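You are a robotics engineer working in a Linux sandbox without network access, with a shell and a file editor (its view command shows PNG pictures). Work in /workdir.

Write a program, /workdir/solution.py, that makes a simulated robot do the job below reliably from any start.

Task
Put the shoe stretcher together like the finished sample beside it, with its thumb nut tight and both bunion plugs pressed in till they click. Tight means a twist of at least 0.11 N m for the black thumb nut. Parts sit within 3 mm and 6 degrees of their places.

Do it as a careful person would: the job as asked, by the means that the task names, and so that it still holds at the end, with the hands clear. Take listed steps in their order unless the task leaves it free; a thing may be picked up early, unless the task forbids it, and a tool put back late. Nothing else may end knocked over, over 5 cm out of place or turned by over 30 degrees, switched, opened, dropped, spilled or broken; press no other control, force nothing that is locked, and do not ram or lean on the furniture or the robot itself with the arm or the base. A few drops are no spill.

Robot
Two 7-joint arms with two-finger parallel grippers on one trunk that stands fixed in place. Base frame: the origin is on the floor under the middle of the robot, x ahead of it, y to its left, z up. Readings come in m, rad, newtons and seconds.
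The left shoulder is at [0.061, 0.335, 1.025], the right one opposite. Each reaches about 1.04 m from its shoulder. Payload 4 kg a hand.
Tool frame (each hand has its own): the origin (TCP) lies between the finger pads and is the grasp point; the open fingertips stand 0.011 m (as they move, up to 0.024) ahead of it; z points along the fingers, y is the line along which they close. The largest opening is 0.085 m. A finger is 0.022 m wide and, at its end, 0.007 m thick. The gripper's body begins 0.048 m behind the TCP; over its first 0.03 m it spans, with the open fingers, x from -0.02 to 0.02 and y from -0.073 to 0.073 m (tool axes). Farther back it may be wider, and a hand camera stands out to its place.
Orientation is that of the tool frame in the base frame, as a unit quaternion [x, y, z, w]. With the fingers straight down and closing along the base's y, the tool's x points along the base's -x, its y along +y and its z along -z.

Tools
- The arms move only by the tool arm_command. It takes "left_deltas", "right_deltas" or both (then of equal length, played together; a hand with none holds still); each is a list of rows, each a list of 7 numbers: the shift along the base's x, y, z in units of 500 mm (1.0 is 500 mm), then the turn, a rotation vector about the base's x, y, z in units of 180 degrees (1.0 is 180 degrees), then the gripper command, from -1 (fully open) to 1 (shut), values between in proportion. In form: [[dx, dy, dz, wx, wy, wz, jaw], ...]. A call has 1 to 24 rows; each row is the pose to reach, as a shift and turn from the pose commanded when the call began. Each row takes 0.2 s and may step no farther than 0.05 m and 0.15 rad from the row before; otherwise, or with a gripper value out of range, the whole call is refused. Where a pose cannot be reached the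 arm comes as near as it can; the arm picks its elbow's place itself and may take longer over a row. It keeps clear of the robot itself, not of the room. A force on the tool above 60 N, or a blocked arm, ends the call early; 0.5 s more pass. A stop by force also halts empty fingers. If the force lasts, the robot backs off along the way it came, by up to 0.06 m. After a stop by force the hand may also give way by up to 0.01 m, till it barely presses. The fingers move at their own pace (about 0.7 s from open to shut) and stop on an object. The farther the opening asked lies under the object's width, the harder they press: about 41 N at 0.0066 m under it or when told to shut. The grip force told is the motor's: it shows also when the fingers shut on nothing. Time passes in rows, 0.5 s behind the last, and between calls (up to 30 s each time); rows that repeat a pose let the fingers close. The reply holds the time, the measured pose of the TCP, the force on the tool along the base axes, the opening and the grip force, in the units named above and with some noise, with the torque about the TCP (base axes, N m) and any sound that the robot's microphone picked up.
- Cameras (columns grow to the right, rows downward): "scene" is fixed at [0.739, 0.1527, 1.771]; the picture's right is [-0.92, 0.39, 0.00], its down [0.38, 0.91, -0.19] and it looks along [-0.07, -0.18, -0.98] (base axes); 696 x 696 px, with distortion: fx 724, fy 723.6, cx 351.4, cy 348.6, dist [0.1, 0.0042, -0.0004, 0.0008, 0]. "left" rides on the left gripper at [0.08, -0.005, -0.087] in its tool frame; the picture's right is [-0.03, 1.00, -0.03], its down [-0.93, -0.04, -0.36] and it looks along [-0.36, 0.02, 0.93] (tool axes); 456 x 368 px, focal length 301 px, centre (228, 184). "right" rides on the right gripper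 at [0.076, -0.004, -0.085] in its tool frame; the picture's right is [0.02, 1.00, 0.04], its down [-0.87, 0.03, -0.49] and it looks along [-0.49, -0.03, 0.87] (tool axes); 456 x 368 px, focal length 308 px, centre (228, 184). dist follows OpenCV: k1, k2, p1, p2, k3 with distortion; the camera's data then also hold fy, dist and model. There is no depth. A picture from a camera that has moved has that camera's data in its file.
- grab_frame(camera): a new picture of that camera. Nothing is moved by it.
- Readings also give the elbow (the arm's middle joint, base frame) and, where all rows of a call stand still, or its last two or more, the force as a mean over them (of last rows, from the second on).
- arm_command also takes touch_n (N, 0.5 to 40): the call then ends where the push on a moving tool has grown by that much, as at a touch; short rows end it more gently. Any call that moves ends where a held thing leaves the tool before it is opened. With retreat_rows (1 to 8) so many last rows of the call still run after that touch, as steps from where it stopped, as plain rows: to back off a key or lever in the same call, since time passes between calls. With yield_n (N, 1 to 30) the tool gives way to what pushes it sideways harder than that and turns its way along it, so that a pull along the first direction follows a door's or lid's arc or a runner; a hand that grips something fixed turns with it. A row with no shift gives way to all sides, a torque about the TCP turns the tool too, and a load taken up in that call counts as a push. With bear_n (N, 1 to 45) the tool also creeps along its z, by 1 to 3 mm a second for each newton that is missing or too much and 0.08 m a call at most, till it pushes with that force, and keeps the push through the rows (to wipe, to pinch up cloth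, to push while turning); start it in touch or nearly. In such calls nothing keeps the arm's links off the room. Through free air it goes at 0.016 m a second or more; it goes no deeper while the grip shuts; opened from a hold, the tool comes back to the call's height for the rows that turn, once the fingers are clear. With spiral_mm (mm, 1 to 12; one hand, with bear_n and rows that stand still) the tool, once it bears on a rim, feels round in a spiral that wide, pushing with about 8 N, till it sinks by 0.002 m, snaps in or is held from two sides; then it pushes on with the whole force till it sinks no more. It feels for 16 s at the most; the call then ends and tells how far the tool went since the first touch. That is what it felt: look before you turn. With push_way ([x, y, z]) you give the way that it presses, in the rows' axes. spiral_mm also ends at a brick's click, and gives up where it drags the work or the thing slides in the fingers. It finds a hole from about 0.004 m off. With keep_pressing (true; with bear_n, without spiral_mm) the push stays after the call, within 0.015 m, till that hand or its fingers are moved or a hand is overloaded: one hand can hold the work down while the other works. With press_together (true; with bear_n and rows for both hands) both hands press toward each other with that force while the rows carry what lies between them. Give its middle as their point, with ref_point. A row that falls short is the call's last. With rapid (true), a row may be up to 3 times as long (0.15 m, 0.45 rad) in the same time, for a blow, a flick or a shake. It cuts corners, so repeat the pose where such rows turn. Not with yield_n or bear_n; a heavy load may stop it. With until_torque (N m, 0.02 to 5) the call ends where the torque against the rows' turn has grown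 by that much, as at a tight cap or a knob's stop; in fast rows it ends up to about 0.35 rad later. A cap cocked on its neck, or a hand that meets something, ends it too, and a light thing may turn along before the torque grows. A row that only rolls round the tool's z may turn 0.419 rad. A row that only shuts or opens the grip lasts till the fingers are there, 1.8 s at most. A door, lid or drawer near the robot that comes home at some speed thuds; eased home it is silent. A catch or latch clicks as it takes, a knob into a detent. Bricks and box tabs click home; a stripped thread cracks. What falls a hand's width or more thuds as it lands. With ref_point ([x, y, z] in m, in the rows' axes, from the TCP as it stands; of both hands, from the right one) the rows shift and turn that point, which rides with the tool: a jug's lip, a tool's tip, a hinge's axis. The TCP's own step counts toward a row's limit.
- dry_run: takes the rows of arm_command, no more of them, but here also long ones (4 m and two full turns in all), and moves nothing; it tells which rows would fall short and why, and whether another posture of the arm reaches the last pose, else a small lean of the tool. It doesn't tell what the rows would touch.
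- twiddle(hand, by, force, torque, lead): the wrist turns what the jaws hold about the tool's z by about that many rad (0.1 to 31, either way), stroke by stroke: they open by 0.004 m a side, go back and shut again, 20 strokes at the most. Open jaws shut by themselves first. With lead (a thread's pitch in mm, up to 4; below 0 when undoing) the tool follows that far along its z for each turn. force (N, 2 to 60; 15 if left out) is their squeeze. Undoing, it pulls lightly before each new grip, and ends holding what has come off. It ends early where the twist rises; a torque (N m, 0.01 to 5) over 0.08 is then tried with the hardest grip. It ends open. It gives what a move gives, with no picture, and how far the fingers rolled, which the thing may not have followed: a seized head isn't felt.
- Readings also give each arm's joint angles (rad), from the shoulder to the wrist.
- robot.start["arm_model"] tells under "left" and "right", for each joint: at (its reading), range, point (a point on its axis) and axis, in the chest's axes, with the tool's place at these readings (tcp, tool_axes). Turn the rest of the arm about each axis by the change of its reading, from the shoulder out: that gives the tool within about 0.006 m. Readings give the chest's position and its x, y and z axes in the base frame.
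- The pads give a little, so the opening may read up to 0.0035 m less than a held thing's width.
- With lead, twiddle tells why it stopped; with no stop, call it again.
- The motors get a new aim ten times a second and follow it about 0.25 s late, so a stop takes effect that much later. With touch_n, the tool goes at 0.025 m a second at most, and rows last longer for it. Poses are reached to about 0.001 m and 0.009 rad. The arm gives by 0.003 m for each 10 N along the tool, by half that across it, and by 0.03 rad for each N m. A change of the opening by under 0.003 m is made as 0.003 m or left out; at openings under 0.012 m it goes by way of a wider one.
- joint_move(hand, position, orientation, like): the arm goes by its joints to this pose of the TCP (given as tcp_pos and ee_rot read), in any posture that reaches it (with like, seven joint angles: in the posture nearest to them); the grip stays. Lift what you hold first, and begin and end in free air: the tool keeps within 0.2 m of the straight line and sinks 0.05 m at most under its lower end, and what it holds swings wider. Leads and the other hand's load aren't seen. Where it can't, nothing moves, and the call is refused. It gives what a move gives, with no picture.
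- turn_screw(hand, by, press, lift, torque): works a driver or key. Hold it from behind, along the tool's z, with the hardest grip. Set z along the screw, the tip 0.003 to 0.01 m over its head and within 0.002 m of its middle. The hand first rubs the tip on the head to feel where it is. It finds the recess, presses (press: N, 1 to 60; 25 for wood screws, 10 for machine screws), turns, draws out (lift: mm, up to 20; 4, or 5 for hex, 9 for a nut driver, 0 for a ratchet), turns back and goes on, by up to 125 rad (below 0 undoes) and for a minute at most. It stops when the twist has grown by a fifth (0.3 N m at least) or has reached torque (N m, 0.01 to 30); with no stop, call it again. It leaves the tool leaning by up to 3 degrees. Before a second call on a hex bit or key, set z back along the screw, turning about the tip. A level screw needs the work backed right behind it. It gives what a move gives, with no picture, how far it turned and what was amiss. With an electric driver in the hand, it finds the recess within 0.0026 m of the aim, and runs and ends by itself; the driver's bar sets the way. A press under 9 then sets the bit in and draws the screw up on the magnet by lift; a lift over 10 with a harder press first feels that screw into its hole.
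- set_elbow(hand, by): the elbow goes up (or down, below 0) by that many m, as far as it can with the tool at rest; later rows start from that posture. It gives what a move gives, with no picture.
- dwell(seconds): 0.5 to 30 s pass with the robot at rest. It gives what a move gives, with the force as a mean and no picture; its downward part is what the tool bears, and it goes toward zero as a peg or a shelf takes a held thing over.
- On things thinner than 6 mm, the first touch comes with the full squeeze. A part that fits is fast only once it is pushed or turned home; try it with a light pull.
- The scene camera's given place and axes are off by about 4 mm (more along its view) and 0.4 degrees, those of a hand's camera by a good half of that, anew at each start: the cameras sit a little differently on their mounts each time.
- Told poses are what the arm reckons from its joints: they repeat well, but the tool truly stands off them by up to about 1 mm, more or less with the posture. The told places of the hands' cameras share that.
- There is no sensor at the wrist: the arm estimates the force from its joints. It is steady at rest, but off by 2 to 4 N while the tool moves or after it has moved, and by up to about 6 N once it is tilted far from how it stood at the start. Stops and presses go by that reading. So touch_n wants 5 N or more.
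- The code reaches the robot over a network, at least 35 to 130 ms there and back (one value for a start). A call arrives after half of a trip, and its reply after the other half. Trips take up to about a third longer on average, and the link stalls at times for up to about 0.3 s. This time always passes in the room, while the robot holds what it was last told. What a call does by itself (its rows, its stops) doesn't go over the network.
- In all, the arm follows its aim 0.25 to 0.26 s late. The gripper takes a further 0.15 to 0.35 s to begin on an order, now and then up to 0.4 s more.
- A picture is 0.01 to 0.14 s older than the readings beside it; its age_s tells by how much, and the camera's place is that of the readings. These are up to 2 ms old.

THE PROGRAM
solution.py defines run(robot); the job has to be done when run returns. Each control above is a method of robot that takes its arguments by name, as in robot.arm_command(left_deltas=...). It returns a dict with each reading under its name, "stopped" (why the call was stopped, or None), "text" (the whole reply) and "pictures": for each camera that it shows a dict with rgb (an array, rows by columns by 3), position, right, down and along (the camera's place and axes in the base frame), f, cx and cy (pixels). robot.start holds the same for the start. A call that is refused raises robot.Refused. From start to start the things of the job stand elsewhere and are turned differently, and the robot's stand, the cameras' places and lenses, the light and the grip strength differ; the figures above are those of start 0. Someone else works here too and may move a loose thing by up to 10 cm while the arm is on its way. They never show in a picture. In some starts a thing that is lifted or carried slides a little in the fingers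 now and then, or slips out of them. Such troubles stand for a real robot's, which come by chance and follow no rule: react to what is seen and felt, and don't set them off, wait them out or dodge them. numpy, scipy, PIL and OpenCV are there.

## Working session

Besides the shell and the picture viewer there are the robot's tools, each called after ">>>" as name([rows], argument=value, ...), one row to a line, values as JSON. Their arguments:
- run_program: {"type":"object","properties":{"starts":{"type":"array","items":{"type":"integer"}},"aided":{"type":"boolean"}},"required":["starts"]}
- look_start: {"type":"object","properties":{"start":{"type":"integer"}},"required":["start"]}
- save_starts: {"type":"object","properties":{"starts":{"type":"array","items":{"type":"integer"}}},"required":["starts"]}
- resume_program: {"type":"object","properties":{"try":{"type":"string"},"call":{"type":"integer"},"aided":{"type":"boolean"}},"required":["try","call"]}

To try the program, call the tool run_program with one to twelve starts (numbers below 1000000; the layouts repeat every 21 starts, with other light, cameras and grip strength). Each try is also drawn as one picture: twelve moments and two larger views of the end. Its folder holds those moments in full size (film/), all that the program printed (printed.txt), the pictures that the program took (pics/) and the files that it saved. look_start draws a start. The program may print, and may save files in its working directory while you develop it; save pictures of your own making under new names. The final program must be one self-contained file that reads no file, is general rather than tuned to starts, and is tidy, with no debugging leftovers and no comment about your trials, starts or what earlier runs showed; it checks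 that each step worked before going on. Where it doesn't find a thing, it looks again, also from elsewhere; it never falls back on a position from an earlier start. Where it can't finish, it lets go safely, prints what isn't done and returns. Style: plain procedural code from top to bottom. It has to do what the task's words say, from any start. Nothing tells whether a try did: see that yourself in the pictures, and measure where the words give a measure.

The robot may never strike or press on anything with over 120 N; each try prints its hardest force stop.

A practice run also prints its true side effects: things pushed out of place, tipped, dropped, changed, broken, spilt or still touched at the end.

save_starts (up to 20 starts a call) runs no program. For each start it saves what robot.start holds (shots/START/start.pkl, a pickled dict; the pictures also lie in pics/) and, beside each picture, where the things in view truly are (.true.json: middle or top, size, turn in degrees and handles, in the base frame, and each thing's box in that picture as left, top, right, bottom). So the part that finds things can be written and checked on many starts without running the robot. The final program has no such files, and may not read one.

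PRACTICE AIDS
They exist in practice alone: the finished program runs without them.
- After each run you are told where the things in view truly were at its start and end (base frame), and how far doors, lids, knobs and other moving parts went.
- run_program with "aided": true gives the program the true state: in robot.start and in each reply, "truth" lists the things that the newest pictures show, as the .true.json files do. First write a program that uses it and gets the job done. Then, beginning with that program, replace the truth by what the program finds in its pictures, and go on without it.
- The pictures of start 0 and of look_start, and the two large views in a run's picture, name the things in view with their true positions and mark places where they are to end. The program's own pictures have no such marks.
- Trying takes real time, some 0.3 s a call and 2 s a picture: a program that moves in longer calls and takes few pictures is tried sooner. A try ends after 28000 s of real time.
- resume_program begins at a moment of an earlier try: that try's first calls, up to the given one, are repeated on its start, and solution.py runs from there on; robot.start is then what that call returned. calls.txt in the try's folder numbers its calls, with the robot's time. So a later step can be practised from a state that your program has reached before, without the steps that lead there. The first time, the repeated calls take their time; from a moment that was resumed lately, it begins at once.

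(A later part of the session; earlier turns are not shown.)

```bash
cd /workdir && cat src/10_base.py src/20_shapes.py src/30_fit.py
```

```text
"""Puts a shoe stretcher together: toe blocks, heel, bridge plate, thumb nut and two bunion plugs."""
import functools
import itertools

import cv2
import numpy as np
from numpy.linalg import inv, norm
from scipy.interpolate import PchipInterpolator
from scipy.ndimage import maximum_filter1d
from scipy.spatial import ConvexHull
from scipy.spatial.transform import Rotation

MM = 0.001
PI = np.pi
UP = np.array([0.0, 0.0, 1.0])
DOWN = np.diag([-1.0, 1.0, -1.0, 1.0])      # fingers straight down, camera toward the robot
SIDE = {'left': 1, 'right': -1}
UPPER_ARM, FOREARM, WRIST_TO_TCP = 0.4208, 0.3143, 0.3095
FULL_OPENING = 0.085
TIGHT = 0.11    # N m

STATE = {}      # the robot, its last readings, the cameras' mounts, the parts' size and what is built
SHAPE = {}      # name -> the convex pieces and hole rims of that thing, in its own frame
PLACE = {}      # name -> the pose of that thing in the base frame, as last seen
HELD = {}       # hand -> the name of the part in it and that part's pose in the tool frame


class Trouble(Exception):
    """A step did not work."""


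# ---------------------------------------------------------------- poses (4 x 4 matrices)

def unit(v):
    return np.asarray(v, float) / (norm(v, axis=-1, keepdims=True) + 1e-12)


def wrap(angle):
    return (angle + PI) % (2 * PI) - PI


def shift(x=0.0, y=0.0, z=0.0):
    T = np.eye(4)
    T[:3, 3] = x, y, z
    return T


def turn(x=0.0, y=0.0, z=0.0):
    T = np.eye(4)
    T[:3, :3] = cv2.Rodrigues(np.array([x, y, z], float))[0]
    return T


def at(T, point):
    """The pose T, moved to that point."""
    return shift(*(point - T[:3, 3])) @ T


def put(T, points):
    return np.asarray(points) @ T[:3, :3].T + T[:3, 3]


def rotvec(T):
    return Rotation.from_matrix(T[:3, :3]).as_rotvec()


def between(a, b):
    """The shortest turn from direction a to direction b, as a rotation vector."""
    c = np.array([a[1] * b[2] - a[2] * b[1], a[2] * b[0] - a[0] * b[2], a[0] * b[1] - a[1] * b[0]])
    return unit(c) * np.arctan2(norm(c), np.dot(a, b))


def heading(T):
    return np.arctan2(T[1, 0], T[0, 0])


def apart(A, B):
    return norm(A[:3, 3] - B[:3, 3])


def tilt(T):
    return np.arccos(np.clip(T[2, 2], -1, 1))


# ---------------------------------------------------------------- shapes (drawn in mm)
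# A part stands on z = 0 and its x points toward the stretcher's toe.
# A plug's origin lies under its head, and its z runs from the stem to the dome.

TOE_STATIONS = np.array([0, .12, .25, .36, .5, .62, .74, .84, .91, .96, .985, 1])
TOE_WIDTHS = [28.6, 32.3, 35.1, 36.5, 37.3, 36.9, 34.4, 29.8, 23.9, 16.9, 10.7, 6.1]
TOES = {'long toe block': (1, 139.2), 'short toe block': (-1, 129.8)}   # side of the spindle, length
PLUGS = ('first plug', 'second plug')
SPINDLE, HEEL, BRIDGE, NUT = 'spindle', 'heel block', 'bridge plate', 'thumb nut'
BLOCKS = (*TOES, HEEL)
BOARD, HOLDER, SAMPLE, LABEL = 'board', 'holder', 'sample', 'label'
SEAT = {'long toe block': (55.6, 14.4, 2.8), 'short toe block': (55.6, -14.4, 2.8),
        HEEL: (-123.7, 0, 0), BRIDGE: (0, 0, 42.8), NUT: (0, 0, 51.3),
        PLUGS[0]: (57.5, 22.05, 30.2), PLUGS[1]: (57.5, -22.05, 30.2)}     # from the foot of the stud
KNOB = (-205.5, 0, 19.5)
# How high over its seat a part meets its pins, stud or hole, under what height it is on them, and where it is let go.
MEETS = {**dict.fromkeys(TOES, 18.5), HEEL: 30, BRIDGE: 21, NUT: 12.5, **dict.fromkeys(PLUGS, 8)}
ENGAGED = {**dict.fromkeys(TOES, 15.5), HEEL: 5, BRIDGE: 5, NUT: 9, **dict.fromkeys(PLUGS, 9.5)}
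LET_GO = {**dict.fromkeys(TOES, 14.5), HEEL: 3, BRIDGE: 3, NUT: 8, **dict.fromkeys(PLUGS, 6)}


def solid(rings, size):
    """A convex piece, lofted over rings of points; each edge knows the planes of its two faces."""
    g = np.asarray(rings, float) * size * MM
    count, n = g.shape[:2]
    v, ahead = g.reshape(-1, 3), np.roll(g, -1, 1)
    caps = np.cross(g, ahead).sum(1)
    faces = np.concatenate([np.tile(-caps[0], (1, n, 1)), np.cross(ahead[1:] - g[:-1], g[1:] - ahead[:-1]),
                            np.tile(caps[-1], (1, n, 1))])
    faces *= np.sign(caps[-1] @ (g[-1] - g[0]).mean(0)) / (norm(faces, axis=2, keepdims=True) + 1e-18)
    index = np.arange(count * n).reshape(count, n)
    a = np.r_[index.ravel(), index[:-1].ravel()]
    b = np.r_[np.roll(index, -1, 1).ravel(), index[1:].ravel()]
    normals = np.stack([np.concatenate([faces[:-1], faces[1:-1]]),
                        np.concatenate([faces[1:], np.roll(faces[1:-1], 1, 1)])]).reshape(2, -1, 3)
    return dict(v=v, a=v[a], b=v[b], normals=normals, sharp=np.sum(normals[0] * normals[1], 1) < 0.5,
                planes=np.unique(ConvexHull(v).equations.round(6), axis=0))


def circle(radius, n):
    angle = np.arange(n) * 2 * PI / n
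    return radius * np.c_[np.cos(angle), np.sin(angle)]


def rim(points, size):
    """The edge of a hole, counter-clockwise as seen from outside."""
    v = np.asarray(points, float) * size * MM
    return dict(v=v, a=v, b=np.roll(v, -1, 0), facing=unit(np.cross(v, np.roll(v, -1, 0)).sum(0)))


def hole(x, y, z, radius, slope=0.0):
    c = circle(radius, 16)
    return np.c_[c + [x, y], z + slope * c[:, 0]]


def prism(outline, low, high):
    return np.array([[(x, y, z) for x, y in outline] for z in (low, high)])


def lathe(profile, n=24):
    return np.array([np.c_[circle(radius, n), np.full(n, z)] for radius, z in profile])


def rounded(half_x, half_y, radius):
    corners = [(1, 1), (-1, 1), (-1, -1), (1, -1)]
    return [(sx * (half_x - radius) + radius * np.cos(a), sy * (half_y - radius) + radius * np.sin(a))
            for k, (sx, sy) in enumerate(corners) for a in (k + np.linspace(0, 1, 5)) * PI / 2]


def moved(shape, T):
    """The same shape, given in another frame."""
    pieces = []
    for piece in shape:
        piece = dict(piece, **{key: put(T, piece[key]) for key in 'vab'})
        if 'planes' in piece:
            piece.update(normals=piece['normals'] @ T[:3, :3].T, planes=piece['planes'] @ inv(T))
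        else:
            piece.update(facing=T[:3, :3] @ piece['facing'])
        pieces.append(piece)
    return pieces


def corners(name):
    return np.vstack([piece['v'] for piece in SHAPE[name]])


def middle(name, T):
    return put(T, (corners(name).min(0) + corners(name).max(0)) / 2)


def shapes_of(names):
    """The shapes of those things where they lie."""
    return [piece for name in names for piece in moved(SHAPE[name], PLACE[name])]


def toe_top(x):
    return min(40.0, 40.0 - 0.311 * (x + 39.8))


def toe_shape(side, length, size):
    """A toe block; its origin lies midway between its two pin holes."""
    stations = -74.4 + TOE_STATIONS * length
    stations[2] = -39.8
    xs = np.sort(np.r_[stations, (stations[1:] + stations[:-1]) / 2])
    arc = np.linspace(0, PI / 2, 9)
    rings = []
    for x, width in zip(xs, PchipInterpolator(stations, TOE_WIDTHS)(xs)):
        across = np.r_[0, 0.88, 0.965, np.abs(np.cos(arc)) ** 0.455]
        up = np.r_[0, 0, 0.048, 0.12 + 0.88 * np.sin(arc) ** 0.455]
        rings.append(np.c_[np.full(12, x), side * (width * across - 8.63), toe_top(x) * up])
    holes = [hole(x, 0, toe_top(x), 3.07, -0.311) for x in (-28.6, 28.6)] + [hole(1.9, side * 7.65, 27.35, 2.45)]
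    return [solid(rings, size)] + [rim(points, size) for points in holes]


def spindle_shape(size):
    """The spindle; its origin lies under the stud."""
    edge = [(-21, 25.5), (28.9, 33.25), (68.8, 31.3), (95.4, 18.9)]
    pieces = [prism(edge + [(x, -y) for x, y in edge[::-1]], 0, 2.7),
              prism([(-21, 4.65), (21.1, 4.65), (21.1, -4.65), (-21, -4.65)], 2.7, 31.3),
              lathe([(2.9, 31.3), (2.9, 62.5), (1.9, 63.5)], 12)]
    pieces += [lathe([(2.5, 2.7), (2.5, 18), (1.3, 21)], 12) + [x, y, 0] for x in (27, 84.2) for y in (14.4, -14.4)]
    turned = [[(3.7, -189.2), (3.7, -21)], [(10.2, -98.8), (10.2, -94.2)], [(10.2, -153.2), (10.2, -148.6)],
              [(7.3, -221.8), (17.6, -215.3), (19.1, -205.5), (17.6, -195.7), (9.6, -189.2)]]
    pieces += [lathe(profile)[..., [2, 0, 1]] + [0, 0, 19.5] for profile in turned]
    return [solid(rings, size) for rings in pieces]


def seat(name):
    """The place of a part on the spindle."""
    return shift(*np.multiply(SEAT[name], STATE['size'] * MM))


def over_seat(name):
    return (name in SEAT and {name, SPINDLE} <= set(PLACE)
            and norm((PLACE[name] - PLACE[SPINDLE] @ seat(name))[:2, 3]) < 6 * MM)


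def make_shapes(size):
    STATE['size'] = size
    for name, (side, length) in TOES.items():
        SHAPE[name] = toe_shape(side, length, size)
    SHAPE[SPINDLE] = spindle_shape(size)
    back = [(3 - 26.8 * np.cos(a), 25.75 * np.sin(a)) for a in np.linspace(-PI / 2, PI / 2, 21)]
    slot = prism([(23.8, 5.2), (23.8, -5.2), (-23.3, -5.2), (-23.3, 5.2)], 0, 23.9).reshape(-1, 3)
    SHAPE[HEEL] = [solid(prism([(23.8, -24.8)] + back + [(23.8, 24.8)], 0, 49.6), size)]
    SHAPE[HEEL] += [rim(slot[face], size) for face in ([0, 4, 5, 1], [2, 6, 7, 3], [0, 1, 2, 3])]
    for name, rings in ((BRIDGE, prism(rounded(12.2, 22, 5.9), 0, 8.4)), (NUT, lathe([(12, 0), (12, 13)]))):
        SHAPE[name] = [solid(rings, size), rim(hole(0, 0, rings[1, 0, 2], 3.3), size), rim(hole(0, 0, 0, 3.3)[::-1], size)]
    for name in PLUGS:
        SHAPE[name] = [solid(lathe([(7.75, 0), (7.75, 8.45), (6.5, 11.1), (3.9, 12.9), (0.8, 13.7)]), size),
                       solid(lathe([(1.4, -7.7), (2.45, -6.5), (2.45, 0)], 12), size)]
    SHAPE[BOARD] = [solid(prism(rounded(371.5, 167, 8), -11.5, 0), size)]
    SHAPE[HOLDER] = [solid(prism(rounded(39, 12.5, 2), 0, 10), size)] + [rim(hole(x, 0, 10, 2.7), size) for x in (-26, 26)]
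    SHAPE[LABEL] = [solid(prism(rounded(62.5, 16.5, 0.5), 0, 0.6), size)]
    SHAPE[SAMPLE] = SHAPE[SPINDLE] + [piece for name in SEAT for piece in moved(SHAPE[name], seat(name))]


def set_built(names):
    """From here on these parts count as pieces of the spindle."""
    STATE['built'] = names
    SHAPE[SPINDLE] = spindle_shape(STATE['size']) + [piece for name in names for piece in moved(SHAPE[name], seat(name))]
    for name in names:
        PLACE.pop(name, None)


def tip_lead(width):
    """How far the fingertips stand ahead of the TCP at that opening."""
    return (np.sqrt(57.15 ** 2 - (width / MM / 2 - 5.2) ** 2) - 32.55) * MM


def finger_shape(width):
    """The pads and the plates behind them, in the tool frame."""
    tip, half = tip_lead(width) / MM, width / MM / 2
    outline = [(x, z + tip - 10) for x, z in rounded(10.89, 10, 4.87)[:10]] + [(-10.89, tip - 37.2), (10.89, tip - 37.2)]
    return [solid(prism(outline, side * (half + near), side * (half + far))[..., [0, 2, 1]], 1)
            for side in (1, -1) for near, far in ((-0.08, 1.36), (1.36, 6.53))]


def knuckle_shape(width):
    """Roughly the rest of the fingers, in the tool frame."""
    tip, half = tip_lead(width) / MM, width / MM / 2
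    support = [(half + 6, tip - 6), (half + 13.5, tip - 6), (half + 13.5, tip - 37), (half + 6, tip - 37)]
    links = [(half, tip - 37), (half + 14, tip - 37), (half + 31, tip - 44), (half / 3 + 61, -72), (half / 3 + 55, -90), (5, -90)]
    return [solid(prism(np.multiply(outline, [side, 1]), -thick, thick)[..., [2, 0, 1]], 1)
            for side in (1, -1) for outline, thick in ((support, 7.5), (links, 17))]


# ---------------------------------------------------------------- fitting shapes to pictures

COLOUR_AXES = np.array([[1 / 3, 1 / 3, 1 / 3], [1.6, -1.6, 0], [0.5, 0.5, -1]], np.float32).T


def told_camera(picture):
    T = shift(*picture['position'])
    T[:3, :3] = Rotation.from_matrix(np.array([picture['right'], picture['down'], picture['along']]).T).as_matrix()
    return T


def make_view(picture, T):
    """A picture with its camera's pose and the shapes that are known to be in the way.

    light is linear; tint is logarithmic: red less green, blue less green, and brightness.
    """
    rgb = picture['rgb'].astype(np.float32)
    red, green, blue = cv2.split(np.log(cv2.GaussianBlur(rgb, (0, 0), 0.9) + 8))
    return dict(picture, T=T, light=cv2.GaussianBlur((rgb / 255) ** 2.2, (0, 0), 0.6), cover=[],
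                tint=np.dstack([red - green, blue - green, (red + green + blue) / 3]))


def project(view, points):
    c = (np.asarray(points) - view['T'][:3, 3]) @ view['T'][:3, :3]
    depth = np.maximum(c[..., 2], 1e-3)
    x, y = c[..., 0] / depth, c[..., 1] / depth
    if view.get('dist') is not None:
        k1, k2, p1, p2, k3 = view['dist']
        r = np.minimum(x * x + y * y, 1.0)
        gain = 1 + r * (k1 + r * (k2 + r * k3))
        x, y = x * gain + 2 * p1 * x * y + p2 * (r + 2 * x * x), y * gain + p1 * (r + 2 * y * y) + 2 * p2 * x * y
    return np.stack([view['f'] * x + view['cx'] - 0.5, view.get('fy', view['f']) * y + view['cy'] - 0.5], -1)


def in_picture(view, pixels, border=3):
    rows, columns = view['rgb'].shape[:2]
    return np.all((pixels > border) & (pixels < np.array([columns, rows]) - 1 - border), -1)


def read_pixels(image, pixels):
    pixels = pixels.astype(np.float32)
    return cv2.remap(image, pixels[..., 0], pixels[..., 1], cv2.INTER_LINEAR, borderMode=cv2.BORDER_REPLICATE)


def hidden(points, eye, shape, margin):
    """Which points the shape, grown by the margin, hides from the eye."""
    result = np.zeros(len(points), bool)
    rays = (points - eye) / norm(points - eye, axis=1, keepdims=True)
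    for piece in shape:
        middle = piece['v'].mean(0)
        radius = norm(piece['v'] - middle, axis=1).max() + abs(margin)
        near = np.sum((middle - eye) ** 2) - (rays @ (middle - eye)) ** 2 < radius ** 2
        if 'planes' in piece and near.any():
            planes = piece['planes']
            a = points[near] @ planes[:, :3].T + planes[:, 3] - margin
            b = planes[:, :3] @ eye + planes[:, 3] - margin
            t = a / (a - b + 1e-15)
            enters = np.where(a > 0, np.where(b > 0, 2, t), 0).max(1)
            result[near] |= enters < np.where((a <= 0) & (b > 0), t, 1).min(1)
    return result


def outline_points(shape, eye, gap):
    """Points along the edges of a shape that the eye sees, and the edges' directions."""
    points, ways = [np.zeros((0, 3))], [np.zeros((0, 3))]
    for piece in shape:
        sight = unit(eye - piece['v'].mean(0))
        if 'planes' in piece:
            front = np.sum(piece['normals'] * (eye - piece['a']), 2) > 0
            shown = (front[0] != front[1]) | (front[0] & piece['sharp'])
        else:
            shown = np.full(len(piece['a']), sight @ piece['facing'] > 0.35)
        if shown.any():
            start, way = piece['a'][shown], (piece['b'] - piece['a'])[shown]
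            length = norm(np.cross(way, sight), axis=1) + 1e-9
            end = np.cumsum(length)
            along = np.arange(gap / 2, end[-1], gap)
            k = np.searchsorted(end, along)
            found = start[k] + way[k] * (1 - (end[k] - along) / length[k])[:, None]
            others = [other for other in shape if other is not piece]
            seen = ~hidden(found, eye, others, -0.15 * MM if 'planes' in piece else -1.5 * MM)
            points.append(found[seen])
            ways.append(way[k][seen])
    return np.vstack(points), np.vstack(ways)


def nearest_edges(view, pixels, normals, reach):
    """How far along each normal the picture has an edge, and how clear that edge is (0 to 1)."""
    steps = np.arange(-2 * reach - 1, 2 * reach + 1.01, 0.5)
    lines = pixels[:, None] + normals[:, None] * steps[:, None]
    across = (normals[:, ::-1] * [-1, 1])[:, None]
    light = sum(read_pixels(view['light'], lines + k * across) for k in (-1.2, 0, 1.2)) / 3
    slope = norm((light[:, 2:] - light[:, :-2]) @ COLOUR_AXES, axis=2)
    steps, inner = steps[2:-2], slope[:, 1:-1]
    contrast = (inner / (light[:, 2:-2].mean(2) + 0.02)) ** 2 * (inner >= slope[:, :-2]) * (inner > slope[:, 2:])
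    k = np.argmax(contrast / (contrast + 0.04) * np.exp(-0.5 * (steps / reach) ** 2), 1)
    row = np.arange(len(k))
    before, peak, after = slope[row, k], slope[row, k + 1], slope[row, k + 2]
    offset = steps[k] + 0.25 * np.clip((before - after) / (before - 2 * peak + after - 1e-9), -1, 1)
    return offset, contrast[row, k] / (contrast[row, k] + 0.01)


def match_edges(view, shape, T, reach):
    """The shape's visible edge points, their normals in the picture, and the edges found near them."""
    eye = view['T'][:3, 3]
    points, ways = outline_points(shape, put(inv(T), eye), min(2.5 * apart(T, view['T']) / view['f'], 2 * MM))
    points = put(T, points)
    pixels = project(view, points)
    seen = in_picture(view, pixels) & ~hidden(points, eye, view['cover'], MM)
    if seen.sum() < 8:
        return None
    points, pixels = points[seen], pixels[seen]
    along = project(view, points + 1e-3 * ways[seen] @ T[:3, :3].T) - pixels
    normals = along[:, ::-1] * [1, -1] / (norm(along, axis=1, keepdims=True) + 1e-15)
    return (points, normals) + nearest_edges(view, pixels, normals, reach)


def fit(views, shape, start, leeway, reaches=(6, 4, 3, 2, 1.5, 1), frame=None, growth=1e-6):
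    """Moves a shape from its start till its edges lie on those in the views.

    leeway: how far it is likely to be off along and about the axes of the frame (the base's axes at the
    shape's origin, if none is given); growth: how far its size is.
    Gives the pose, the share of its edges that the views bear out, the factor on its size, and how much speaks for it all.
    """
    frame = shift(*start[:3, 3]) if frame is None else frame
    stiffness = 1 / (np.r_[leeway, growth] + 1e-7) ** 2
    x, share = np.zeros(7), 0.0
    for reach in reaches:
        change = pose_change(frame, x)
        nudges = [pose_change(frame, x + 1e-6 * axis) @ inv(change) for axis in np.eye(7)]
        rows = []
        for view in views:
            match = match_edges(view, shape, change @ start, reach)
            if match:
                points, normals, offset, clarity = match
                drift = project(view, np.array([put(nudge, points) for nudge in nudges])) - project(view, points)
                rows.append(np.c_[np.sum(drift * normals, 2).T / 1e-6, -offset, clarity])
        if not rows:
            return start, 0.0, 1.0, 0.0
        rows = np.vstack(rows)
        slopes, miss, clarity = rows[:, :7], rows[:, 7], rows[:, 8]
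        for _ in range(3):
            weight = clarity / (1 + (miss / (0.4 * reach)) ** 2) / 4
            step = -np.linalg.solve(slopes.T @ (slopes * weight[:, None]) + np.diag(stiffness),
                                    slopes.T @ (weight * miss) + stiffness * x)
            x, miss = x + step, miss + slopes @ step
        share = np.mean(clarity * (np.abs(miss) < 1))
    return pose_change(frame, np.r_[x[:6], 0]) @ start, share, 1 + x[6], share ** 2 * len(rows)


def best_fit(views, shape, starts, *arguments, **options):
    return max((fit(views, shape, start, *arguments, **options) for start in starts), key=lambda found: found[3])[:3]


def pose_change(frame, x):
    return frame @ shift(*x[:3]) @ turn(*x[3:6]) @ np.diag([1 + x[6]] * 3 + [1]) @ inv(frame)
```

```bash
cd /workdir && grep -n "LEAST_SHARE = " runs/03[0-7]_start*1/solution.py runs/031*/solution.py | cut -c1-220 | awk '!s[$0]++' | head -8; sed -n 1,60p dev/hook.py; cat dev/shares.py
```

```text
runs/030_start300011/solution.py:1130:LEAST_SHARE = {SPINDLE: 0.42, NUT: 0.44, HEEL: 0.56, BRIDGE: 0.56, **dict.fromkeys(TOES, 0.68), **dict.fromkeys(PLUGS, 0.62)}
runs/031_start300021/solution.py:1130:LEAST_SHARE = {SPINDLE: 0.42, NUT: 0.44, HEEL: 0.56, BRIDGE: 0.56, **dict.fromkeys(TOES, 0.68), **dict.fromkeys(PLUGS, 0.62)}
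runs/031_start300031/solution.py:1130:LEAST_SHARE = {SPINDLE: 0.42, NUT: 0.44, HEEL: 0.56, BRIDGE: 0.56, **dict.fromkeys(TOES, 0.68), **dict.fromkeys(PLUGS, 0.62)}
runs/032_start300011/solution.py:1130:LEAST_SHARE = {SPINDLE: 0.42, NUT: 0.44, HEEL: 0.56, BRIDGE: 0.56, **dict.fromkeys(TOES, 0.68), **dict.fromkeys(PLUGS, 0.62)}
runs/033_start511001/solution.py:1130:LEAST_SHARE = {SPINDLE: 0.42, NUT: 0.44, HEEL: 0.56, BRIDGE: 0.56, **dict.fromkeys(TOES, 0.68), **dict.fromkeys(PLUGS, 0.62)}
runs/033_start511011/solution.py:1130:LEAST_SHARE = {SPINDLE: 0.42, NUT: 0.44, HEEL: 0.56, BRIDGE: 0.56, **dict.fromkeys(TOES, 0.68), **dict.fromkeys(PLUGS, 0.62)}
runs/037_start620001/solution.py:1152:LEAST_SHARE = {SPINDLE: 0.42, NUT: 0.44, HEEL: 0.56, BRIDGE: 0.56, **dict.fromkeys(TOES, 0.68), **dict.fromkeys(PLUGS, 0.62)}
runs/037_start620011/solution.py:1152:LEAST_SHARE = {SPINDLE: 0.42, NUT: 0.44, HEEL: 0.56, BRIDGE: 0.56, **dict.fromkeys(TOES, 0.68), **dict.fromkeys(PLUGS, 0.62)}

# ================= dev hooks
import pickle, time, os
np.set_printoptions(precision=4, suppress=True, linewidth=220)
DEV = dict(n=0, truth={}, log=[], calls=0)
import builtins
def print(*a, **k):
    with open('dev.txt', 'a') as f: builtins.print(*a, file=f)
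TRUTH_OFF = {'long toe block': ('long toe block', shift(5.0e-3, -9.95e-3)), 'short toe block': ('short toe block', shift(9.27e-3, 9.97e-3)),
             'spindle': ('stretcher spindle', shift(61.7e-3)), 'heel block': ('heel block', shift()), 'bridge plate': ('brass bridge plate', shift()),
             'thumb nut': ('black thumb nut', shift())}
def truth_pose(name, truth, k=0):
    if 'plug' in name:
        t = [t for t in truth if 'plug' in t['name']][k]
        return shift(*t['centre']) @ turn(z=np.radians(t['yaw'])) @ turn(x=np.radians(t['tilt'])) @ shift(z=-3.1e-3)
    n, off = TRUTH_OFF[name]
    t = [t for t in truth if t['name'] == n][0]
    return shift(*t['centre'][:2], t['foot_top_z'][0]) @ turn(z=np.radians(t['yaw'])) @ off
def show(T):
    return f'{np.round(T[:3, 3] * 1000, 1)} r{np.round(np.degrees(rotvec(T)), 1)}'
def overlay(view, items, z=2):
    im = cv2.resize(view['rgb'], None, fx=z, fy=z, interpolation=cv2.INTER_CUBIC)
    for shape, T in items:
        m = match_edges(view, shape, T, 1)
        if m:
            for u, off, w in zip(project(view, m[0]), m[2], m[3]):
                cv2.circle(im, tuple(int(v) for v in np.round(((u + .5) * z - .5) * 8)), 7, (0, 255, 255) if abs(off) < 1 and w > 0.3 else (255, 0, 0), -1, cv2.LINE_AA, 3)
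    return im
def dump(view, items, tag):
    DEV['n'] += 1
    cv2.imwrite(f'o{DEV["n"]:03d}_{tag.replace(" ", "_")}.jpg', overlay(view, items)[..., ::-1])
_call = call
def call(control, **a):
    r = _call(control, **a)
    DEV['calls'] += 1
    if r.get('truth'): DEV['truth'] = r['truth']
    opts = {k: v for k, v in a.items() if 'deltas' not in k}
    if control != 'grab_frame' and (opts or r['stopped'] or 'sound' in r['text'] or 'heard' in r['text']):
        h = a.get('hand') or [k for k in a if 'deltas' in k][0][:-7] if control != 'dwell' else 'right'
        extra = [l for l in r['text'].split('\n') if not l.startswith(('left', 'right', 'chest', 'clock'))]
        print(f'   #{DEV["calls"]} t={r.get("clock")} {control} {opts} {h} {show(tool(h))} F{reading(h, "ft_force")} M{reading(h, "ft_torque")} w{reading(h, "gripper_width")}', [e[:260] for e in extra])
    return r
import re,glob,collections,numpy as np,sys
D=collections.defaultdict(list)
for f in sorted(glob.glob('/workdir/runs/*/dev.txt')):
    if int(f.split('/')[-2][:3])<int(sys.argv[1]): continue
    last=None
    for l in open(f):
        m=re.match(r'\s*(take|off_seat)\((?:\w+, )?([a-z ]+)',l)
        if m: last=m.group(2)
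        m=re.match(r'\s*(\w+)(?:\(([a-z ]+)\))? ->.* share ([\d.]+)',l)
        if m:
            fn,name,s=m.groups()
            if fn in('take','off_seat','check_hold'): name=last
            name='plug' if 'plug' in str(name) else 'toe' if 'toe' in str(name) else name
            D[fn,str(name)].append(float(s))
for k in sorted(D): print(k,len(D[k]),np.round(np.percentile(D[k],[0,5,10,25,50,75,100]),2))
```

```bash
cd /workdir && cat src/35_find.py src/70_work.py
```

```text
# ---------------------------------------------------------------- finding things in pictures

# The ranges of a material's tint, less the tint of the board.
WOOD = (0.30, -0.60, -0.35), (0.80, -0.02, 1.30)
BRASS = (0.28, -2.00, -0.60), (0.80, -0.45, 0.90)
MIRRORING_BRASS = (0.08, -2.00, -1.40), (0.45, -0.70, 0.00)     # upright brass shows the green of the board
BLACK = (0.10, 0.02, -1.60), (0.32, 0.30, 0.10)
STEEL = (0.12, 0.00, -1.60), (0.31, 0.24, 0.70)
WHITE = (0.10, -0.05, 0.35), (0.34, 0.22, 2.00)
MATERIALS = {SAMPLE: [WOOD, BRASS, STEEL], LABEL: [WHITE, STEEL], SPINDLE: [STEEL], 'long toe block': [WOOD],
             'short toe block': [WOOD], HEEL: [WOOD], HOLDER: [WOOD], BRIDGE: [BRASS, MIRRORING_BRASS], NUT: [BLACK],
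             PLUGS[0]: [WHITE], PLUGS[1]: [WHITE]}


def grid(half_x, half_y, cell):
    x, y = np.meshgrid(np.arange(-half_x, half_x, cell), np.arange(-half_y, half_y, cell))
    return np.dstack([x, y, 0 * x])


def on_level(eye, points, z):
    """Where the lines of sight through the points meet that height."""
    return eye + (points - eye) * (z - eye[2]) / (points - eye)[..., 2:]


def paint(image, pixels):
    hull = cv2.convexHull(np.clip(pixels * 16, -1e6, 1e6).round().astype(np.int32))
    cv2.fillConvexPoly(image, hull, 1.0, shift=4)


def find_board(view, height):
    """The pose of the green board, taken to lie at that height."""
    cell = 4 * MM
    points = grid(0.4, 0.8, cell) + [0.75, 0, height]
    pixels = project(view, points)
    tint, seen = cv2.blur(read_pixels(view['tint'], pixels), (3, 3)), in_picture(view, pixels)
    green = seen & (tint[..., 0] + tint[..., 1] < -0.2) & (tint[..., 0] < -0.08) & (tint[..., 1] > -0.45)
    green &= tint[..., 2] < np.percentile(tint[seen][:, 2], 45)
    for _ in range(2):
        if green.sum() < 2000:
            raise Trouble('the board is not to be seen')
        off = tint - np.median(tint[green], 0)
        green = seen & (norm(off[..., :2], axis=2) < 0.08) & (np.abs(off[..., 2]) < 0.5)
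        green = cv2.morphologyEx(green.astype(np.uint8), cv2.MORPH_OPEN, np.ones((3, 3)))
        labels = cv2.connectedComponents(cv2.morphologyEx(green, cv2.MORPH_CLOSE, np.ones((7, 7))))[1]
        green = labels == 1 + np.argmax(np.bincount(labels.ravel(), minlength=2)[1:])
    box = cv2.boxPoints(cv2.minAreaRect(points[green][:, :2].astype(np.float32)))
    along = max(box[1] - box[0], box[2] - box[1], key=norm)
    rough = shift(*box.mean(0), height) @ turn(z=np.arctan2(along[1], along[0]) % PI - PI)
    unseen = corners(BOARD)[:, 0].max() - norm(along) / 2
    starts = [rough @ shift(x) for x in np.linspace(-1, 1, 15) * (abs(unseen) + 0.012)]
    return best_fit([view], SHAPE[BOARD], starts, [0.02, 0.02, 0, 0, 0, 0.05], growth=0.02)[0]


def ground(point):
    """The height of the board or, beside it, of the table."""
    beside = np.any(np.abs(put(inv(PLACE[BOARD]), point)[:2]) > corners(BOARD).max(0)[:2])
    return PLACE[BOARD][2, 3] + beside * corners(BOARD)[:, 2].min()


def resting(name, T):
    """The thing, turned as in T, with its middle over the origin and its lowest point on z = 0."""
    T = at(T, np.zeros(3))
    v = put(T, corners(name))
    return shift(*-(v.min(0) + v.max(0))[:2] / 2, -v[:, 2].min()) @ T


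def may_have_rolled(name):
    return name in STATE['tumbled'] and name in PLUGS + (NUT,)


def ways_to_lie(name):
    """Turns of a thing that its bare outline does not tell apart."""
    if name in PLUGS:
        return [turn(), turn(y=PI)] + [turn(z=a) @ turn(y=PI / 2) for a in np.arange(8) * PI / 4]
    standing = [turn(z=a) @ turn(y=PI / 2) for a in np.arange(6) * PI / 6 if name in STATE['tumbled']]
    if name == NUT:
        return [turn()] + [turn(z=a) @ turn(y=0.7) for a in np.arange(6) * PI / 3] + standing
    if name == BRIDGE:
        return [turn()] + standing + [T @ turn(z=PI / 2) for T in standing]
    count = 8 if name == HEEL else 2 if name in TOES else 1
    return [turn(z=a) for a in np.arange(count) * 2 * PI / count]


def ways_to_tumble(name):
    """Turns that come near any way in which a fallen thing may lie."""
    steps, few = np.arange(-3, 9) * PI / 6, np.array([-1, 0, 1])
    headings, pitches, rolls = ((np.r_[0.14 * few, PI + 0.14 * few], 0.25 * few, steps) if name in TOES else
                                (steps, steps[:7], steps) if name == HEEL else
                                (steps[:6], steps[:7], 0.5 * few) if name == BRIDGE else
                                (steps, steps[3:7] if name == NUT else steps[3:10], [0]))
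    return [turn(z=a) @ turn(y=b) @ turn(x=c) for a, b, c in itertools.product(headings, pitches, rolls)]


def likeness(view, name, others):
    """How much each pixel looks like the thing's material (0 to 1); what is known to be something else does not."""
    board = project(view, put(PLACE[BOARD], grid(0.35, 0.15, 0.01)))
    taken = np.zeros(view['rgb'].shape[:2], np.float32)
    for piece in others + view['cover']:
        paint(taken, project(view, piece['v']))
    taken = cv2.dilate(taken, np.ones((3, 3)))
    bare = in_picture(view, board) & (read_pixels(taken, board) == 0)
    if bare.sum() < 20:
        return 0 * taken
    tint = view['tint'] - np.median(read_pixels(view['tint'], board)[bare], 0)
    materials = {material for part in [name] + STATE['built'] * (name == SPINDLE) for material in MATERIALS[part]}
    inside = [np.minimum(tint - low, high - tint) / [0.08, 0.1, 0.3] + 0.5 for low, high in materials]
    like = np.clip(inside, 0, 1).prod(3).max(0)
    if name in PLUGS:
        distance = (view['T'][2, 3] - PLACE[BOARD][2, 3]) / max(-view['T'][2, 2], 0.5)
        disc = cv2.getStructuringElement(cv2.MORPH_ELLIPSE, (int(0.021 * view['f'] / distance) | 1,) * 2)
        cream = tint[..., 2] - 2 * tint[..., 1] + 2 * np.minimum(tint[..., 0], 0.26)
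        like *= np.clip(cv2.morphologyEx((cream * like).astype(np.float32), cv2.MORPH_TOPHAT, disc) / 0.2 - 0.4, 0, 1)
    return (like * (1 - taken)).astype(np.float32)


def template(shape, sight, half, cell):
    """Weights that ask for the shape's silhouette to be filled and for a band round it to be empty."""
    inside = np.zeros((2 * half + 1,) * 2, np.float32)
    for piece in shape:
        paint(inside, (piece['v'][:, :2] - piece['v'][:, 2:] * sight[:2] / sight[2]) / cell + half)
    band = cv2.dilate(inside, np.ones((3, 3)), iterations=3) - inside
    return inside / inside.sum() - 0.7 * band / band.sum()


def candidates(view, name, others, count):
    """The places on the board and beside it whose colour and outline suit the thing best: (score, point, heading)."""
    shape = moved(SHAPE[name], resting(name, ways_to_lie(name)[0]))
    v = np.vstack([piece['v'] for piece in shape])
    radius, waist = norm(v[:, :2], axis=1).max(), min(v[:, 2].max() / 2, 0.02)
    cell = max(1.5 * MM, radius / 40)
    level = PLACE[BOARD] @ shift(z=waist)
    points = put(level, grid(0.63, 0.28, cell) if may_have_rolled(name) else grid(0.45, 0.24, cell))
    pixels, steep = project(view, points), unit(view['T'][:3, 3] - points)[..., 2] > 0.5 * may_have_rolled(name)
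    field = read_pixels(likeness(view, name, others), pixels) * in_picture(view, pixels, 0) * steep
    headings = np.linspace(0, 2 * PI, int(radius / 1.5 / MM) if radius > 0.02 else 1, endpoint=False)
    sight = level[:3, :3].T @ view['T'][:3, 2]
    scores = np.array([cv2.filter2D(field, -1, template(moved(shape, turn(z=a) @ shift(z=-waist)), sight,
                                                        int((radius + waist) / cell) + 4, cell)) for a in headings])
    inner, found = np.all(np.abs(put(inv(level), points)[..., :2]) < corners(BOARD).max(0)[:2], 2), []
    for best in (scores.max(0) * inner, scores.max(0) * ~inner):
        for _ in range(count):
            row, column = np.unravel_index(best.argmax(), best.shape)
            found.append((best[row, column], points[row, column], heading(level) + headings[scores[:, row, column].argmax()]))
            best[norm(points - points[row, column], axis=2) < min(1.2 * radius, 0.04)] = 0
    return [place for place in found if place[0] > (0.15 if name in STATE['tumbled'] else 0.25)]


def search(view, name, others):
    """Where the thing may lie in the view: (merit, pose), the likeliest first."""
    found = []
    for score, point, angle in candidates(view, name, others, 10 if name in PLUGS else 3):
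        foot = on_level(view['T'][:3, 3], point, point[2] + ground(point) - PLACE[BOARD][2, 3])
        spot = shift(*foot[:2], ground(point)) @ turn(z=angle)
        T, share, _ = best_fit([view], SHAPE[name], [spot @ resting(name, way) for way in ways_to_lie(name)],
                               [4 * MM, 4 * MM, 0, 0, 0, 0.3], (4, 3, 2, 1.5, 1, 1), growth=STATE['size doubt'])
        found.append((share * np.sqrt(score), T))
    return sorted(found, key=lambda result: -result[0])


# ---------------------------------------------------------------- handling parts

# Where a part is tried, one place after the other, in mm from where its seat is seen.
FEELING = [(0, 0), (0, 0), (0.7, 0), (-0.7, 0), (0, 0.7), (0, -0.7), (1.1, 1.1), (-1.1, -1.1), (1.1, -1.1), (-1.1, 1.1)]


def take(hand, name, grasp):
    """Shuts the hand on a thing where it lies."""
    free_way_for(hand)
    open_wide(hand)
    views = views_round(hand, shift(z=0.035) @ grasp['pose'] @ grasp['T'], 0.03)
    T, share, *_ = fit(covered(views, besides(name)), SHAPE[name], grasp['pose'], [2 * MM] * 3 + [0, 0, 0.03])
    last_share = fit(covered(views[-1:], besides(name)), SHAPE[name], T, [MM, MM, 0, 0, 0, 0], (1.5, 1))[1]
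    if min(share, last_share + 0.1) < LEAST_SHARE[name] - 0.08 or apart(T, grasp['pose']) > 5 * MM:
        raise Trouble(f'the {name} has been moved')
    goal = T @ grasp['T']
    STATE['failed grasps'].append(grasp['pose'] @ grasp['T'])
    grip(hand, grasp['opening'])
    settle(hand, shift(z=(tool(hand) - goal)[2, 3]) @ goal)
    if lower(hand, goal, 8):
        if apart(tool(hand), goal) > 3 * MM:
            raise Trouble(f'something is in the way at the {name}')
        move(hand, shift(z=MM) @ tool(hand))
    hold = inv(tool(hand)) @ T
    if grasp['square'] and name != SPINDLE:
        grip(hand, grasp['width'] + 2 * MM)
    width = grip(hand, max(grasp['width'] - 0.014, 0))
    if abs(width + 1.5 * MM - grasp['width']) > (4 if grasp['square'] else 9) * MM:
        raise Trouble(f'the fingers missed the {name} and shut to {width / MM:.1f} mm')
    STATE.update({'failed grasps': [], 'clicked': False})
    HELD[hand] = name, shift(y=(inv(grasp['T']) - hold)[1, 3]) @ hold
    STATE['last seen'][name] = PLACE.pop(name)
    STATE['taken at'], STATE['first hold'] = tool(hand), HELD[hand][1]


def as_held(hand):
    """The grasp that the hand has of its load, as the only way to carry it."""
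    return {hand: [dict(T=inv(HELD[hand][1]), width=float(reading(hand, 'gripper_width')), cost=0)]}


def check_hold(hand, view):
    """Sees how the part really lies in the fingers. One that has slid far in them has to be taken anew."""
    name, hold = HELD[hand]
    view, first = dict(view, cover=view['fingers']), view['tool'] @ STATE['first hold']
    start, pads = view['tool'] @ hold if name in BLOCKS else first, view['tool'] @ shift(z=0.015)
    leeway = [MM, MM, MM, 0.02, 0.03, 0.02] if name in BLOCKS else [MM, MM, 0.5 * MM, 0.01, 0.02, 0.01]
    T, share, *_ = fit([view], SHAPE[name], start, leeway, frame=pads)
    if name in BLOCKS and share < 0.8:
        for x, z, pitch in itertools.product((-4 * MM, 4 * MM), (-2 * MM, 4 * MM, 10 * MM), (-0.3, -0.15, 0, 0.15, 0.3)):
            slid = pose_change(pads, np.array([x, 0, z, 0, pitch, 0, 0])) @ start
            other, better, *_ = fit([view], SHAPE[name], slid, np.multiply(leeway, [3, 1, 3, 3, 4, 1]),
                                    (10, 7, 5, 3, 2, 1.5, 1, 1), pads)
            if better - 0.1 > share:
                T, share = other, better - 0.1
    firm = share > (0.55 if name in TOES else 0.35) and apart(T @ inv(first) @ pads, pads) < (6 if name in BLOCKS else 2.5) * MM
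    if firm or name in BLOCKS:
        HELD[hand] = name, inv(view['tool']) @ T
    if not firm:
        raise Trouble(f'the {name} has slid in the fingers')


def let_go(hand):
    """Opens the fingers a little and draws them up."""
    if hand in HELD:
        name, hold = HELD.pop(hand)
        PLACE[name] = tool(hand) @ hold
    grip(hand, min(reading(hand, 'gripper_width') + 6.5 * MM, FULL_OPENING))
    move(hand, shift(z=0.025) @ tool(hand), 0.005)


def lay_down(hand, pose):
    """Carries the held part to a free spot and sets it down there."""
    goal = pose @ inv(HELD[hand][1])
    travel(hand, goal)
    if lower(hand, shift(z=-3 * MM) @ goal, 6):
        if apart(tool(hand), goal) > 0.012:
            raise Trouble(f'something is in the way under the {HELD[hand][0]}')
        move(hand, shift(z=0.5 * MM) @ tool(hand))
    let_go(hand)


def aim(hand, grasp, target, views=()):
    """Sees the held part and the spindle in the same pictures, and gives the tool's pose that brings the part to the target."""
    name, views = HELD[hand][0], views or [look(hand)]
    check_hold(hand, views[-1])
    sight_spindle(views, name)
    turned = norm(rotvec(grasp['T'] @ HELD[hand][1])) > 0.08
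    if turned and not best_carry(as_held(hand), [shift(z=(LET_GO[name] + 1) * MM) @ PLACE[SPINDLE] @ target], make_relief()):
        raise Trouble(f'the {name} has turned in the fingers')
    return PLACE[SPINDLE] @ target @ inv(HELD[hand][1])


def put_on(hand, grasp, target):
    """Lowers the held part toward that pose on the spindle till it is engaged, and lets it go."""
    name = HELD[hand][0]
    over = shift(z=(MEETS[name] + 4) * MM)
    past_the_stud = shift(y=2.5 * MM * TOES[name][0] if name in TOES else 0) @ over @ target
    check_hold(hand, look(hand))
    goal = aim(hand, grasp, past_the_stud, views_round(hand, PLACE[SPINDLE] @ past_the_stud @ grasp['T'], 0.025))
    travel(hand, goal)
    if lower(hand, goal, 10):
        raise Trouble(f'something is in the way of the {name}')
    for attempt, (x, y) in enumerate(FEELING):
        goal = aim(hand, grasp, shift(x * MM, y * MM) @ target)
        settle(hand, shift(z=-2 * MM) @ over @ goal)
        force = 12 if name in PLUGS or attempt > 0 and name not in BLOCKS else 7
        lower(hand, shift(z=-(12 if name in PLUGS else 3) * MM) @ goal, force)
        goal = aim(hand, grasp, target)
        miss = ((tool(hand) - goal) @ HELD[hand][1])[:3, 3] / MM
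        slack = 2.5 if name not in PLUGS else (1.5 if miss[2] < 6.5 else 1) + attempt / 10
        if miss[2] < ENGAGED[name] + min(attempt, 5) / 4 and norm(miss[:2]) < slack:
            let_go(hand)
            return
        move(hand, shift(z=max(MEETS[name] + 4 - miss[2], 3) * MM) @ tool(hand), 0.005)
    raise Trouble(f'the {name} does not go on')


def slide_spindle(name):
    """Moves the spindle over the board to where that part can be worked on."""
    plan = plan_slide(name)
    if not plan:
        raise Trouble(f'there is no room to fit the {name}')
    hand, grasp, poses = plan
    riders = {part: inv(PLACE[SPINDLE]) @ PLACE[part] for part in SEAT if over_seat(part)}
    take(hand, SPINDLE, grasp)
    if poses[1:]:
        height, hold = tool(hand)[2, 3], HELD[hand][1]
        play(hand, [shift(z=height - T[2, 3]) @ T for T in poses[1:] @ inv(hold)], touch_n=14)
        let_go(hand)
    else:
        move(hand, shift(z=0.02) @ tool(hand), 0.005)
        lay_down(hand, poses[0])
    PLACE.update({part: PLACE[SPINDLE] @ T for part, T in riders.items()})
    STATE['measured'].discard(SPINDLE)


def bring(name):
    """Takes a loose part one step on: onto the spindle if it can be done, else to where it can."""
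    inspect(name)
    if name in PLUGS and over_seat(name):
        return
    carry, direct = plan_carry(name) if workable(name) else (None, False)
    if not carry:
        STATE['failed grasps'].clear()
        if workable(name) and norm(put(PLACE[SPINDLE], bulk(SPINDLE)) - middle(name, PLACE[name]), axis=1).min() > 0.12:
            raise Trouble(f'the {name} cannot be taken where it lies')
        slide_spindle(name)
        return
    hand, grasp, pose = carry
    target = shift(z=-LET_GO[name] * MM) @ inv(PLACE[SPINDLE]) @ pose
    take(hand, name, grasp)
    move(hand, shift(z=0.02) @ tool(hand), 0.005)
    if direct:
        put_on(hand, grasp, target)
    else:
        lay_down(hand, pose)


def stand_over(name, hands, grasps, relief):
    """The best of those hands and grasps for work on that part; if none reaches it, the spindle is moved."""
    plan = best_carry(dict.fromkeys(hands, grasps), [shift(z=8 * MM) @ PLACE[SPINDLE]], relief)
    if not plan:
        slide_spindle(name)
        raise Trouble(f'the {name} was out of reach')
    return plan[:2]


def give(hand, force):
    """How far the arm's joints let the tool shift and turn under that force on the fingertips."""
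    T = tool(hand)
    joints = np.array([shoulder(hand), reading(hand, 'elbow'), put(T, [0, 0, -WRIST_TO_TCP])])
    turns = np.cross(put(T, [0, 0, 0.02]) - joints, force) / np.array([[1000], [1000], [400]])
    return np.cross(turns, T[:3, 3] - joints).sum(0), turns.sum(0)


def press(hand, force, depth):
    """Pushes straight down, step by step, till something snaps or that force or depth is reached; then eases off."""
    start, rest, pushed, STATE['clicked'] = tool(hand), reading(hand, 'ft_force'), np.zeros(6), False
    for _ in range(30):
        now = tool(hand)
        step, twist = give(hand, -4 * UP)
        goal = at(turn(*twist) @ start, np.r_[start[:2, 3], now[2, 3]] + step)
        pushed += np.r_[(goal - now)[:3, 3], rotvec(goal @ inv(now))]
        if play(hand, line_to(hand, goal, 1.5 * MM) + [goal] * 2)['stopped']:
            return
        if STATE['clicked'] or (reading(hand, 'ft_force') - rest)[2] > force or (start - tool(hand))[2, 3] > depth:
            break
    now = tool(hand)
    eased = at(turn(*-pushed[3:]) @ now, (2 * now - start)[:3, 3] - pushed[:3])
    play(hand, line_to(hand, eased, 5 * MM) + [eased] * 2)


def press_home(name, error):
    """Presses a part that stands proud down with the shut fingertips."""
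    top = (0, 0, 13.7) if name in PLUGS else (0, 0, 49.6) if name == HEEL else (0, 8 * TOES[name][0], 31)
    grasps = upright_grasps(np.add(SEAT[name], top), 0, 0.06 if name in PLUGS else 0.4)
    hand, grasp = stand_over(name, SIDE, grasps, make_relief([name]))
    free_way_for(hand)
    open_wide(hand)
    sight_spindle(views_round(hand, shift(z=error[2, 3] + 0.03) @ PLACE[SPINDLE] @ grasp['T'], 0.03), name)
    goal = shift(z=error[2, 3] + 2 * MM) @ PLACE[SPINDLE] @ grasp['T']
    grip(hand, 0)
    settle(hand, goal)
    press(hand, 48 if name in PLUGS else 25, error[2, 3] + 6 * MM)
    move(hand, shift(z=0.02) @ goal, 0.006)


def pinch_in_place(name, grasps, turned=0.0):
    """Shuts a hand on a part where it sits on the spindle, turns it back if it is turned by that angle, and lets go."""
    plan = best_carry(dict.fromkeys(SIDE, grasps), [PLACE[SPINDLE]], make_relief([name]))
    if plan:
        hand, grasp, _ = plan
        free_way_for(hand)
        open_wide(hand)
        sight_spindle(views_round(hand, shift(z=0.03) @ PLACE[SPINDLE] @ grasp['T'], 0.03), name)
        goal = PLACE[SPINDLE] @ turn(z=turned) @ grasp['T']
        grip(hand, grasp['width'] + 9 * MM)
        settle(hand, shift(z=0.016) @ goal)
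        lower(hand, goal, 6)
        grip(hand, grasp['width'] - 4 * MM)
        if turned:
            move(hand, PLACE[SPINDLE] @ turn(z=-turned) @ inv(PLACE[SPINDLE]) @ tool(hand))
        let_go(hand)


def straighten(name, error):
    """Pinches a plug that leans in its hole upright."""
    yaw = np.arctan2(error[1, 2], error[0, 2]) + PI / 2
    point = np.add(SEAT[name], (0, 0, max(error[2, 3] / MM + 1, 5)))
    pinch_in_place(name, [pinch(point, yaw + half + aside, 0, 15.5, 3 * abs(aside))
                          for half in (0, PI) for aside in (0, 0.3, -0.3, 0.6, -0.6)])


def refresh(*names):
    """Makes sure of the places of the spindle and of those parts."""
    find(SPINDLE, *names)
    need(SPINDLE, *names)
    if SPINDLE not in STATE['measured']:
        inspect(SPINDLE)


def fit_part(name):
    """Does what is next to get a part onto its seat; tells whether it sits there."""
    if not over_seat(name):
        refresh(name)
        bring(name)
    if not over_seat(name):
        return False
    error, room = off_seat(name), (1.5 if name in PLUGS else LET_GO[NUT] + 1.5 if name == NUT else 2.3) * MM
    if name in PLUGS and over_seat(name) and (error[2, 3] > room or not STATE['clicked']):
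        if tilt(error) > 0.055 and error[2, 3] > room:
            straighten(name, error)
            error = off_seat(name)
        if over_seat(name) and tilt(error) < 0.09:
            press_home(name, error)
            error, room = off_seat(name), room + MM * STATE['clicked']
    elif name in BLOCKS and over_seat(name) and room < error[2, 3] < 0.016:
        press_home(name, error)
        error = off_seat(name)
    if sits(name, error, room):
        print(f'The {name} {"has clicked home" if name in PLUGS and STATE["clicked"] else "is in its place"}.')
        set_built(STATE['built'] + [name])
        return True
    if over_seat(name) and name not in PLUGS:
        bring(name)
    return False


def sits(name, error, room):
    angle = 0 if name == NUT else tilt(error) if name in PLUGS else norm(rotvec(error))
    return norm(error[:2, 3]) < 2.5 * MM and error[2, 3] < room and angle < 0.1


def try_twist(hand):
    """Grips the nut and turns it on in small steps; tells whether it stood up to twice the twist that is asked."""
    play(hand, [tool(hand) @ turn(z=0.02 * k) for k in (1, 2, 3)])
    rest = reading(hand, 'ft_torque')[2]
    grip(hand, 0)
    for _ in range(18):
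        play(hand, [tool(hand) @ turn(z=0.01 * k) for k in (1, 2)])
        twist = reading(hand, 'ft_torque')[2] - rest
        if twist > 2 * TIGHT:
            print(f'The {NUT} stands a twist of {twist:.2f} N m.')
            return True
    return False


def close_in_on_nut():
    """Sets one hand round the nut, and the other round the knob to keep the spindle from turning along. Gives both."""
    hand, helper = nut_and_knob_hands()
    if not workable(NUT):
        slide_spindle(NUT)
        raise Trouble(f'the {NUT} was out of reach')
    cage, grasp = plan_cage()[1], stand_over(NUT, [hand], upright_grasps(SEAT[NUT] + 2 * UP, 24.7), None)[1]
    proud = max(nut_off_seat()[2, 3], 0)
    free_way_for(helper)
    open_wide(helper)
    sight_spindle(views_round(helper, shift(z=0.05) @ PLACE[SPINDLE] @ cage['T'], 0.03), NUT)
    grip(helper, cage['width'] + 0.012)
    move(helper, shift(z=0.05) @ PLACE[SPINDLE] @ cage['T'])
    if lower(helper, PLACE[SPINDLE] @ cage['T'], 8):
        raise Trouble('something is in the way at the knob')
    grip(helper, cage['width'] + 1.5 * MM)
    open_wide(hand)
    sight_spindle(views_round(hand, shift(z=proud + 0.03) @ PLACE[SPINDLE] @ grasp['T'], 0.025), NUT)
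    goal = shift(z=proud) @ PLACE[SPINDLE] @ grasp['T']
    grip(hand, grasp['width'] + 0.011)
    settle(hand, shift(z=0.015) @ goal)
    if lower(hand, goal, 8):
        raise Trouble('something is in the way at the nut')
    return hand, helper


def run_nut_down():
    """Turns the nut till it stops; tells whether it is tight and down on the bridge plate."""
    hand, helper = close_in_on_nut()
    for _ in range(4):
        if 'stopped' in call('twiddle', hand=hand, by=31, lead=1.0, torque=0.3)['text']:
            break
    tight = try_twist(hand)
    let_go(hand)
    let_go(helper)
    return sits(NUT, nut_off_seat(), 2.3 * MM) and tight


def square_bridge(turned):
    """Eases the nut, and turns the bridge plate back by that angle."""
    hand, helper = close_in_on_nut()
    call('twiddle', hand=hand, by=-2, lead=-1.0, force=40, torque=0.6)
    let_go(hand)
    let_go(helper)
    set_built([part for part in STATE['built'] if part != BRIDGE])
    ends = [pinch(SEAT[BRIDGE] + 3 * UP, yaw, pitch, 44, 0) for yaw in (0, PI) for pitch in (0, 0.3, -0.3)]
    pinch_in_place(BRIDGE, ends, turned)
    set_built(STATE['built'] + [BRIDGE])


def tighten_nut():
    """Tightens the nut, and sets the bridge plate straight again if it has turned along; tells whether both are right."""
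    if NUT not in STATE['built'] and not fit_part(NUT):
        return False
    set_built([*TOES, HEEL, BRIDGE, NUT])
    refresh()
    for allowed in (0.065, 0.08, 0.095):
        if not run_nut_down():
            return False
        turned = bridge_angle()
        if abs(turned) < allowed:
            return True
        print(f'The {BRIDGE} stands {np.degrees(abs(turned)):.0f} degrees askew.')
        square_bridge(turned)
    return False


# ---------------------------------------------------------------- the job

def set_aside(hand):
    """Lays the held part on a free spot, if it can on its usual face."""
    name, hold = HELD[hand]
    origin = STATE['taken at'] @ hold
    carry = plan_stopover(name, usual_face(name), origin, as_held(hand)) or plan_stopover(name, origin, origin, as_held(hand))
    lay_down(hand, carry[2] if carry else origin)


def clear_hands():
    """Sets down what the hands still hold, and takes them out of the work."""
    for hand in sorted(SIDE, key=lambda hand: -tool(hand)[2, 3]):
        for attempt in range(3):
            try:
                if hand in HELD and HELD[hand][0] != SPINDLE:
                    if attempt == 0:
                        set_aside(hand)
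                    else:
                        lower(hand, shift(z=PLACE[BOARD][2, 3] - tool(hand)[2, 3]) @ tool(hand), 6)
                if hand in HELD or reading(hand, 'finger_force') > 5:
                    let_go(hand)
                park(hand)
                break
            except Trouble as trouble:
                print(f'clearing the {hand} hand: {trouble}')


def do_step(step):
    """Works at one step of the job till it is done; tells whether it is."""
    for _ in range(12):
        try:
            if step == 'survey':
                size_up()
                return True
            if tighten_nut() if step == 'tightening' else fit_part(step):
                return True
        except Trouble as trouble:
            print(f'{step}: {trouble}')
            clear_hands()
    return False


def run(robot):
    STATE.update({'robot': robot, 'readings': dict(robot.start), 'opening': dict.fromkeys(SIDE, FULL_OPENING), 'mount': {},
                  'told mount': {}, 'built': [], 'measured': set(), 'tumbled': set(), 'last seen': {}, 'not at': {},
                  'failed grasps': [], 'bare ends': set(), 'clicked': False})
    HELD.clear()
    steps = ['survey', *TOES, HEEL, BRIDGE, NUT, 'tightening']
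    while steps and do_step(steps[0]):
        steps.pop(0)
    steps += [plug for plug in PLUGS if steps or not do_step(plug)]
    clear_hands()
    print('Not done: ' + ', '.join(steps) if steps else 'The shoe stretcher is put together.')
```

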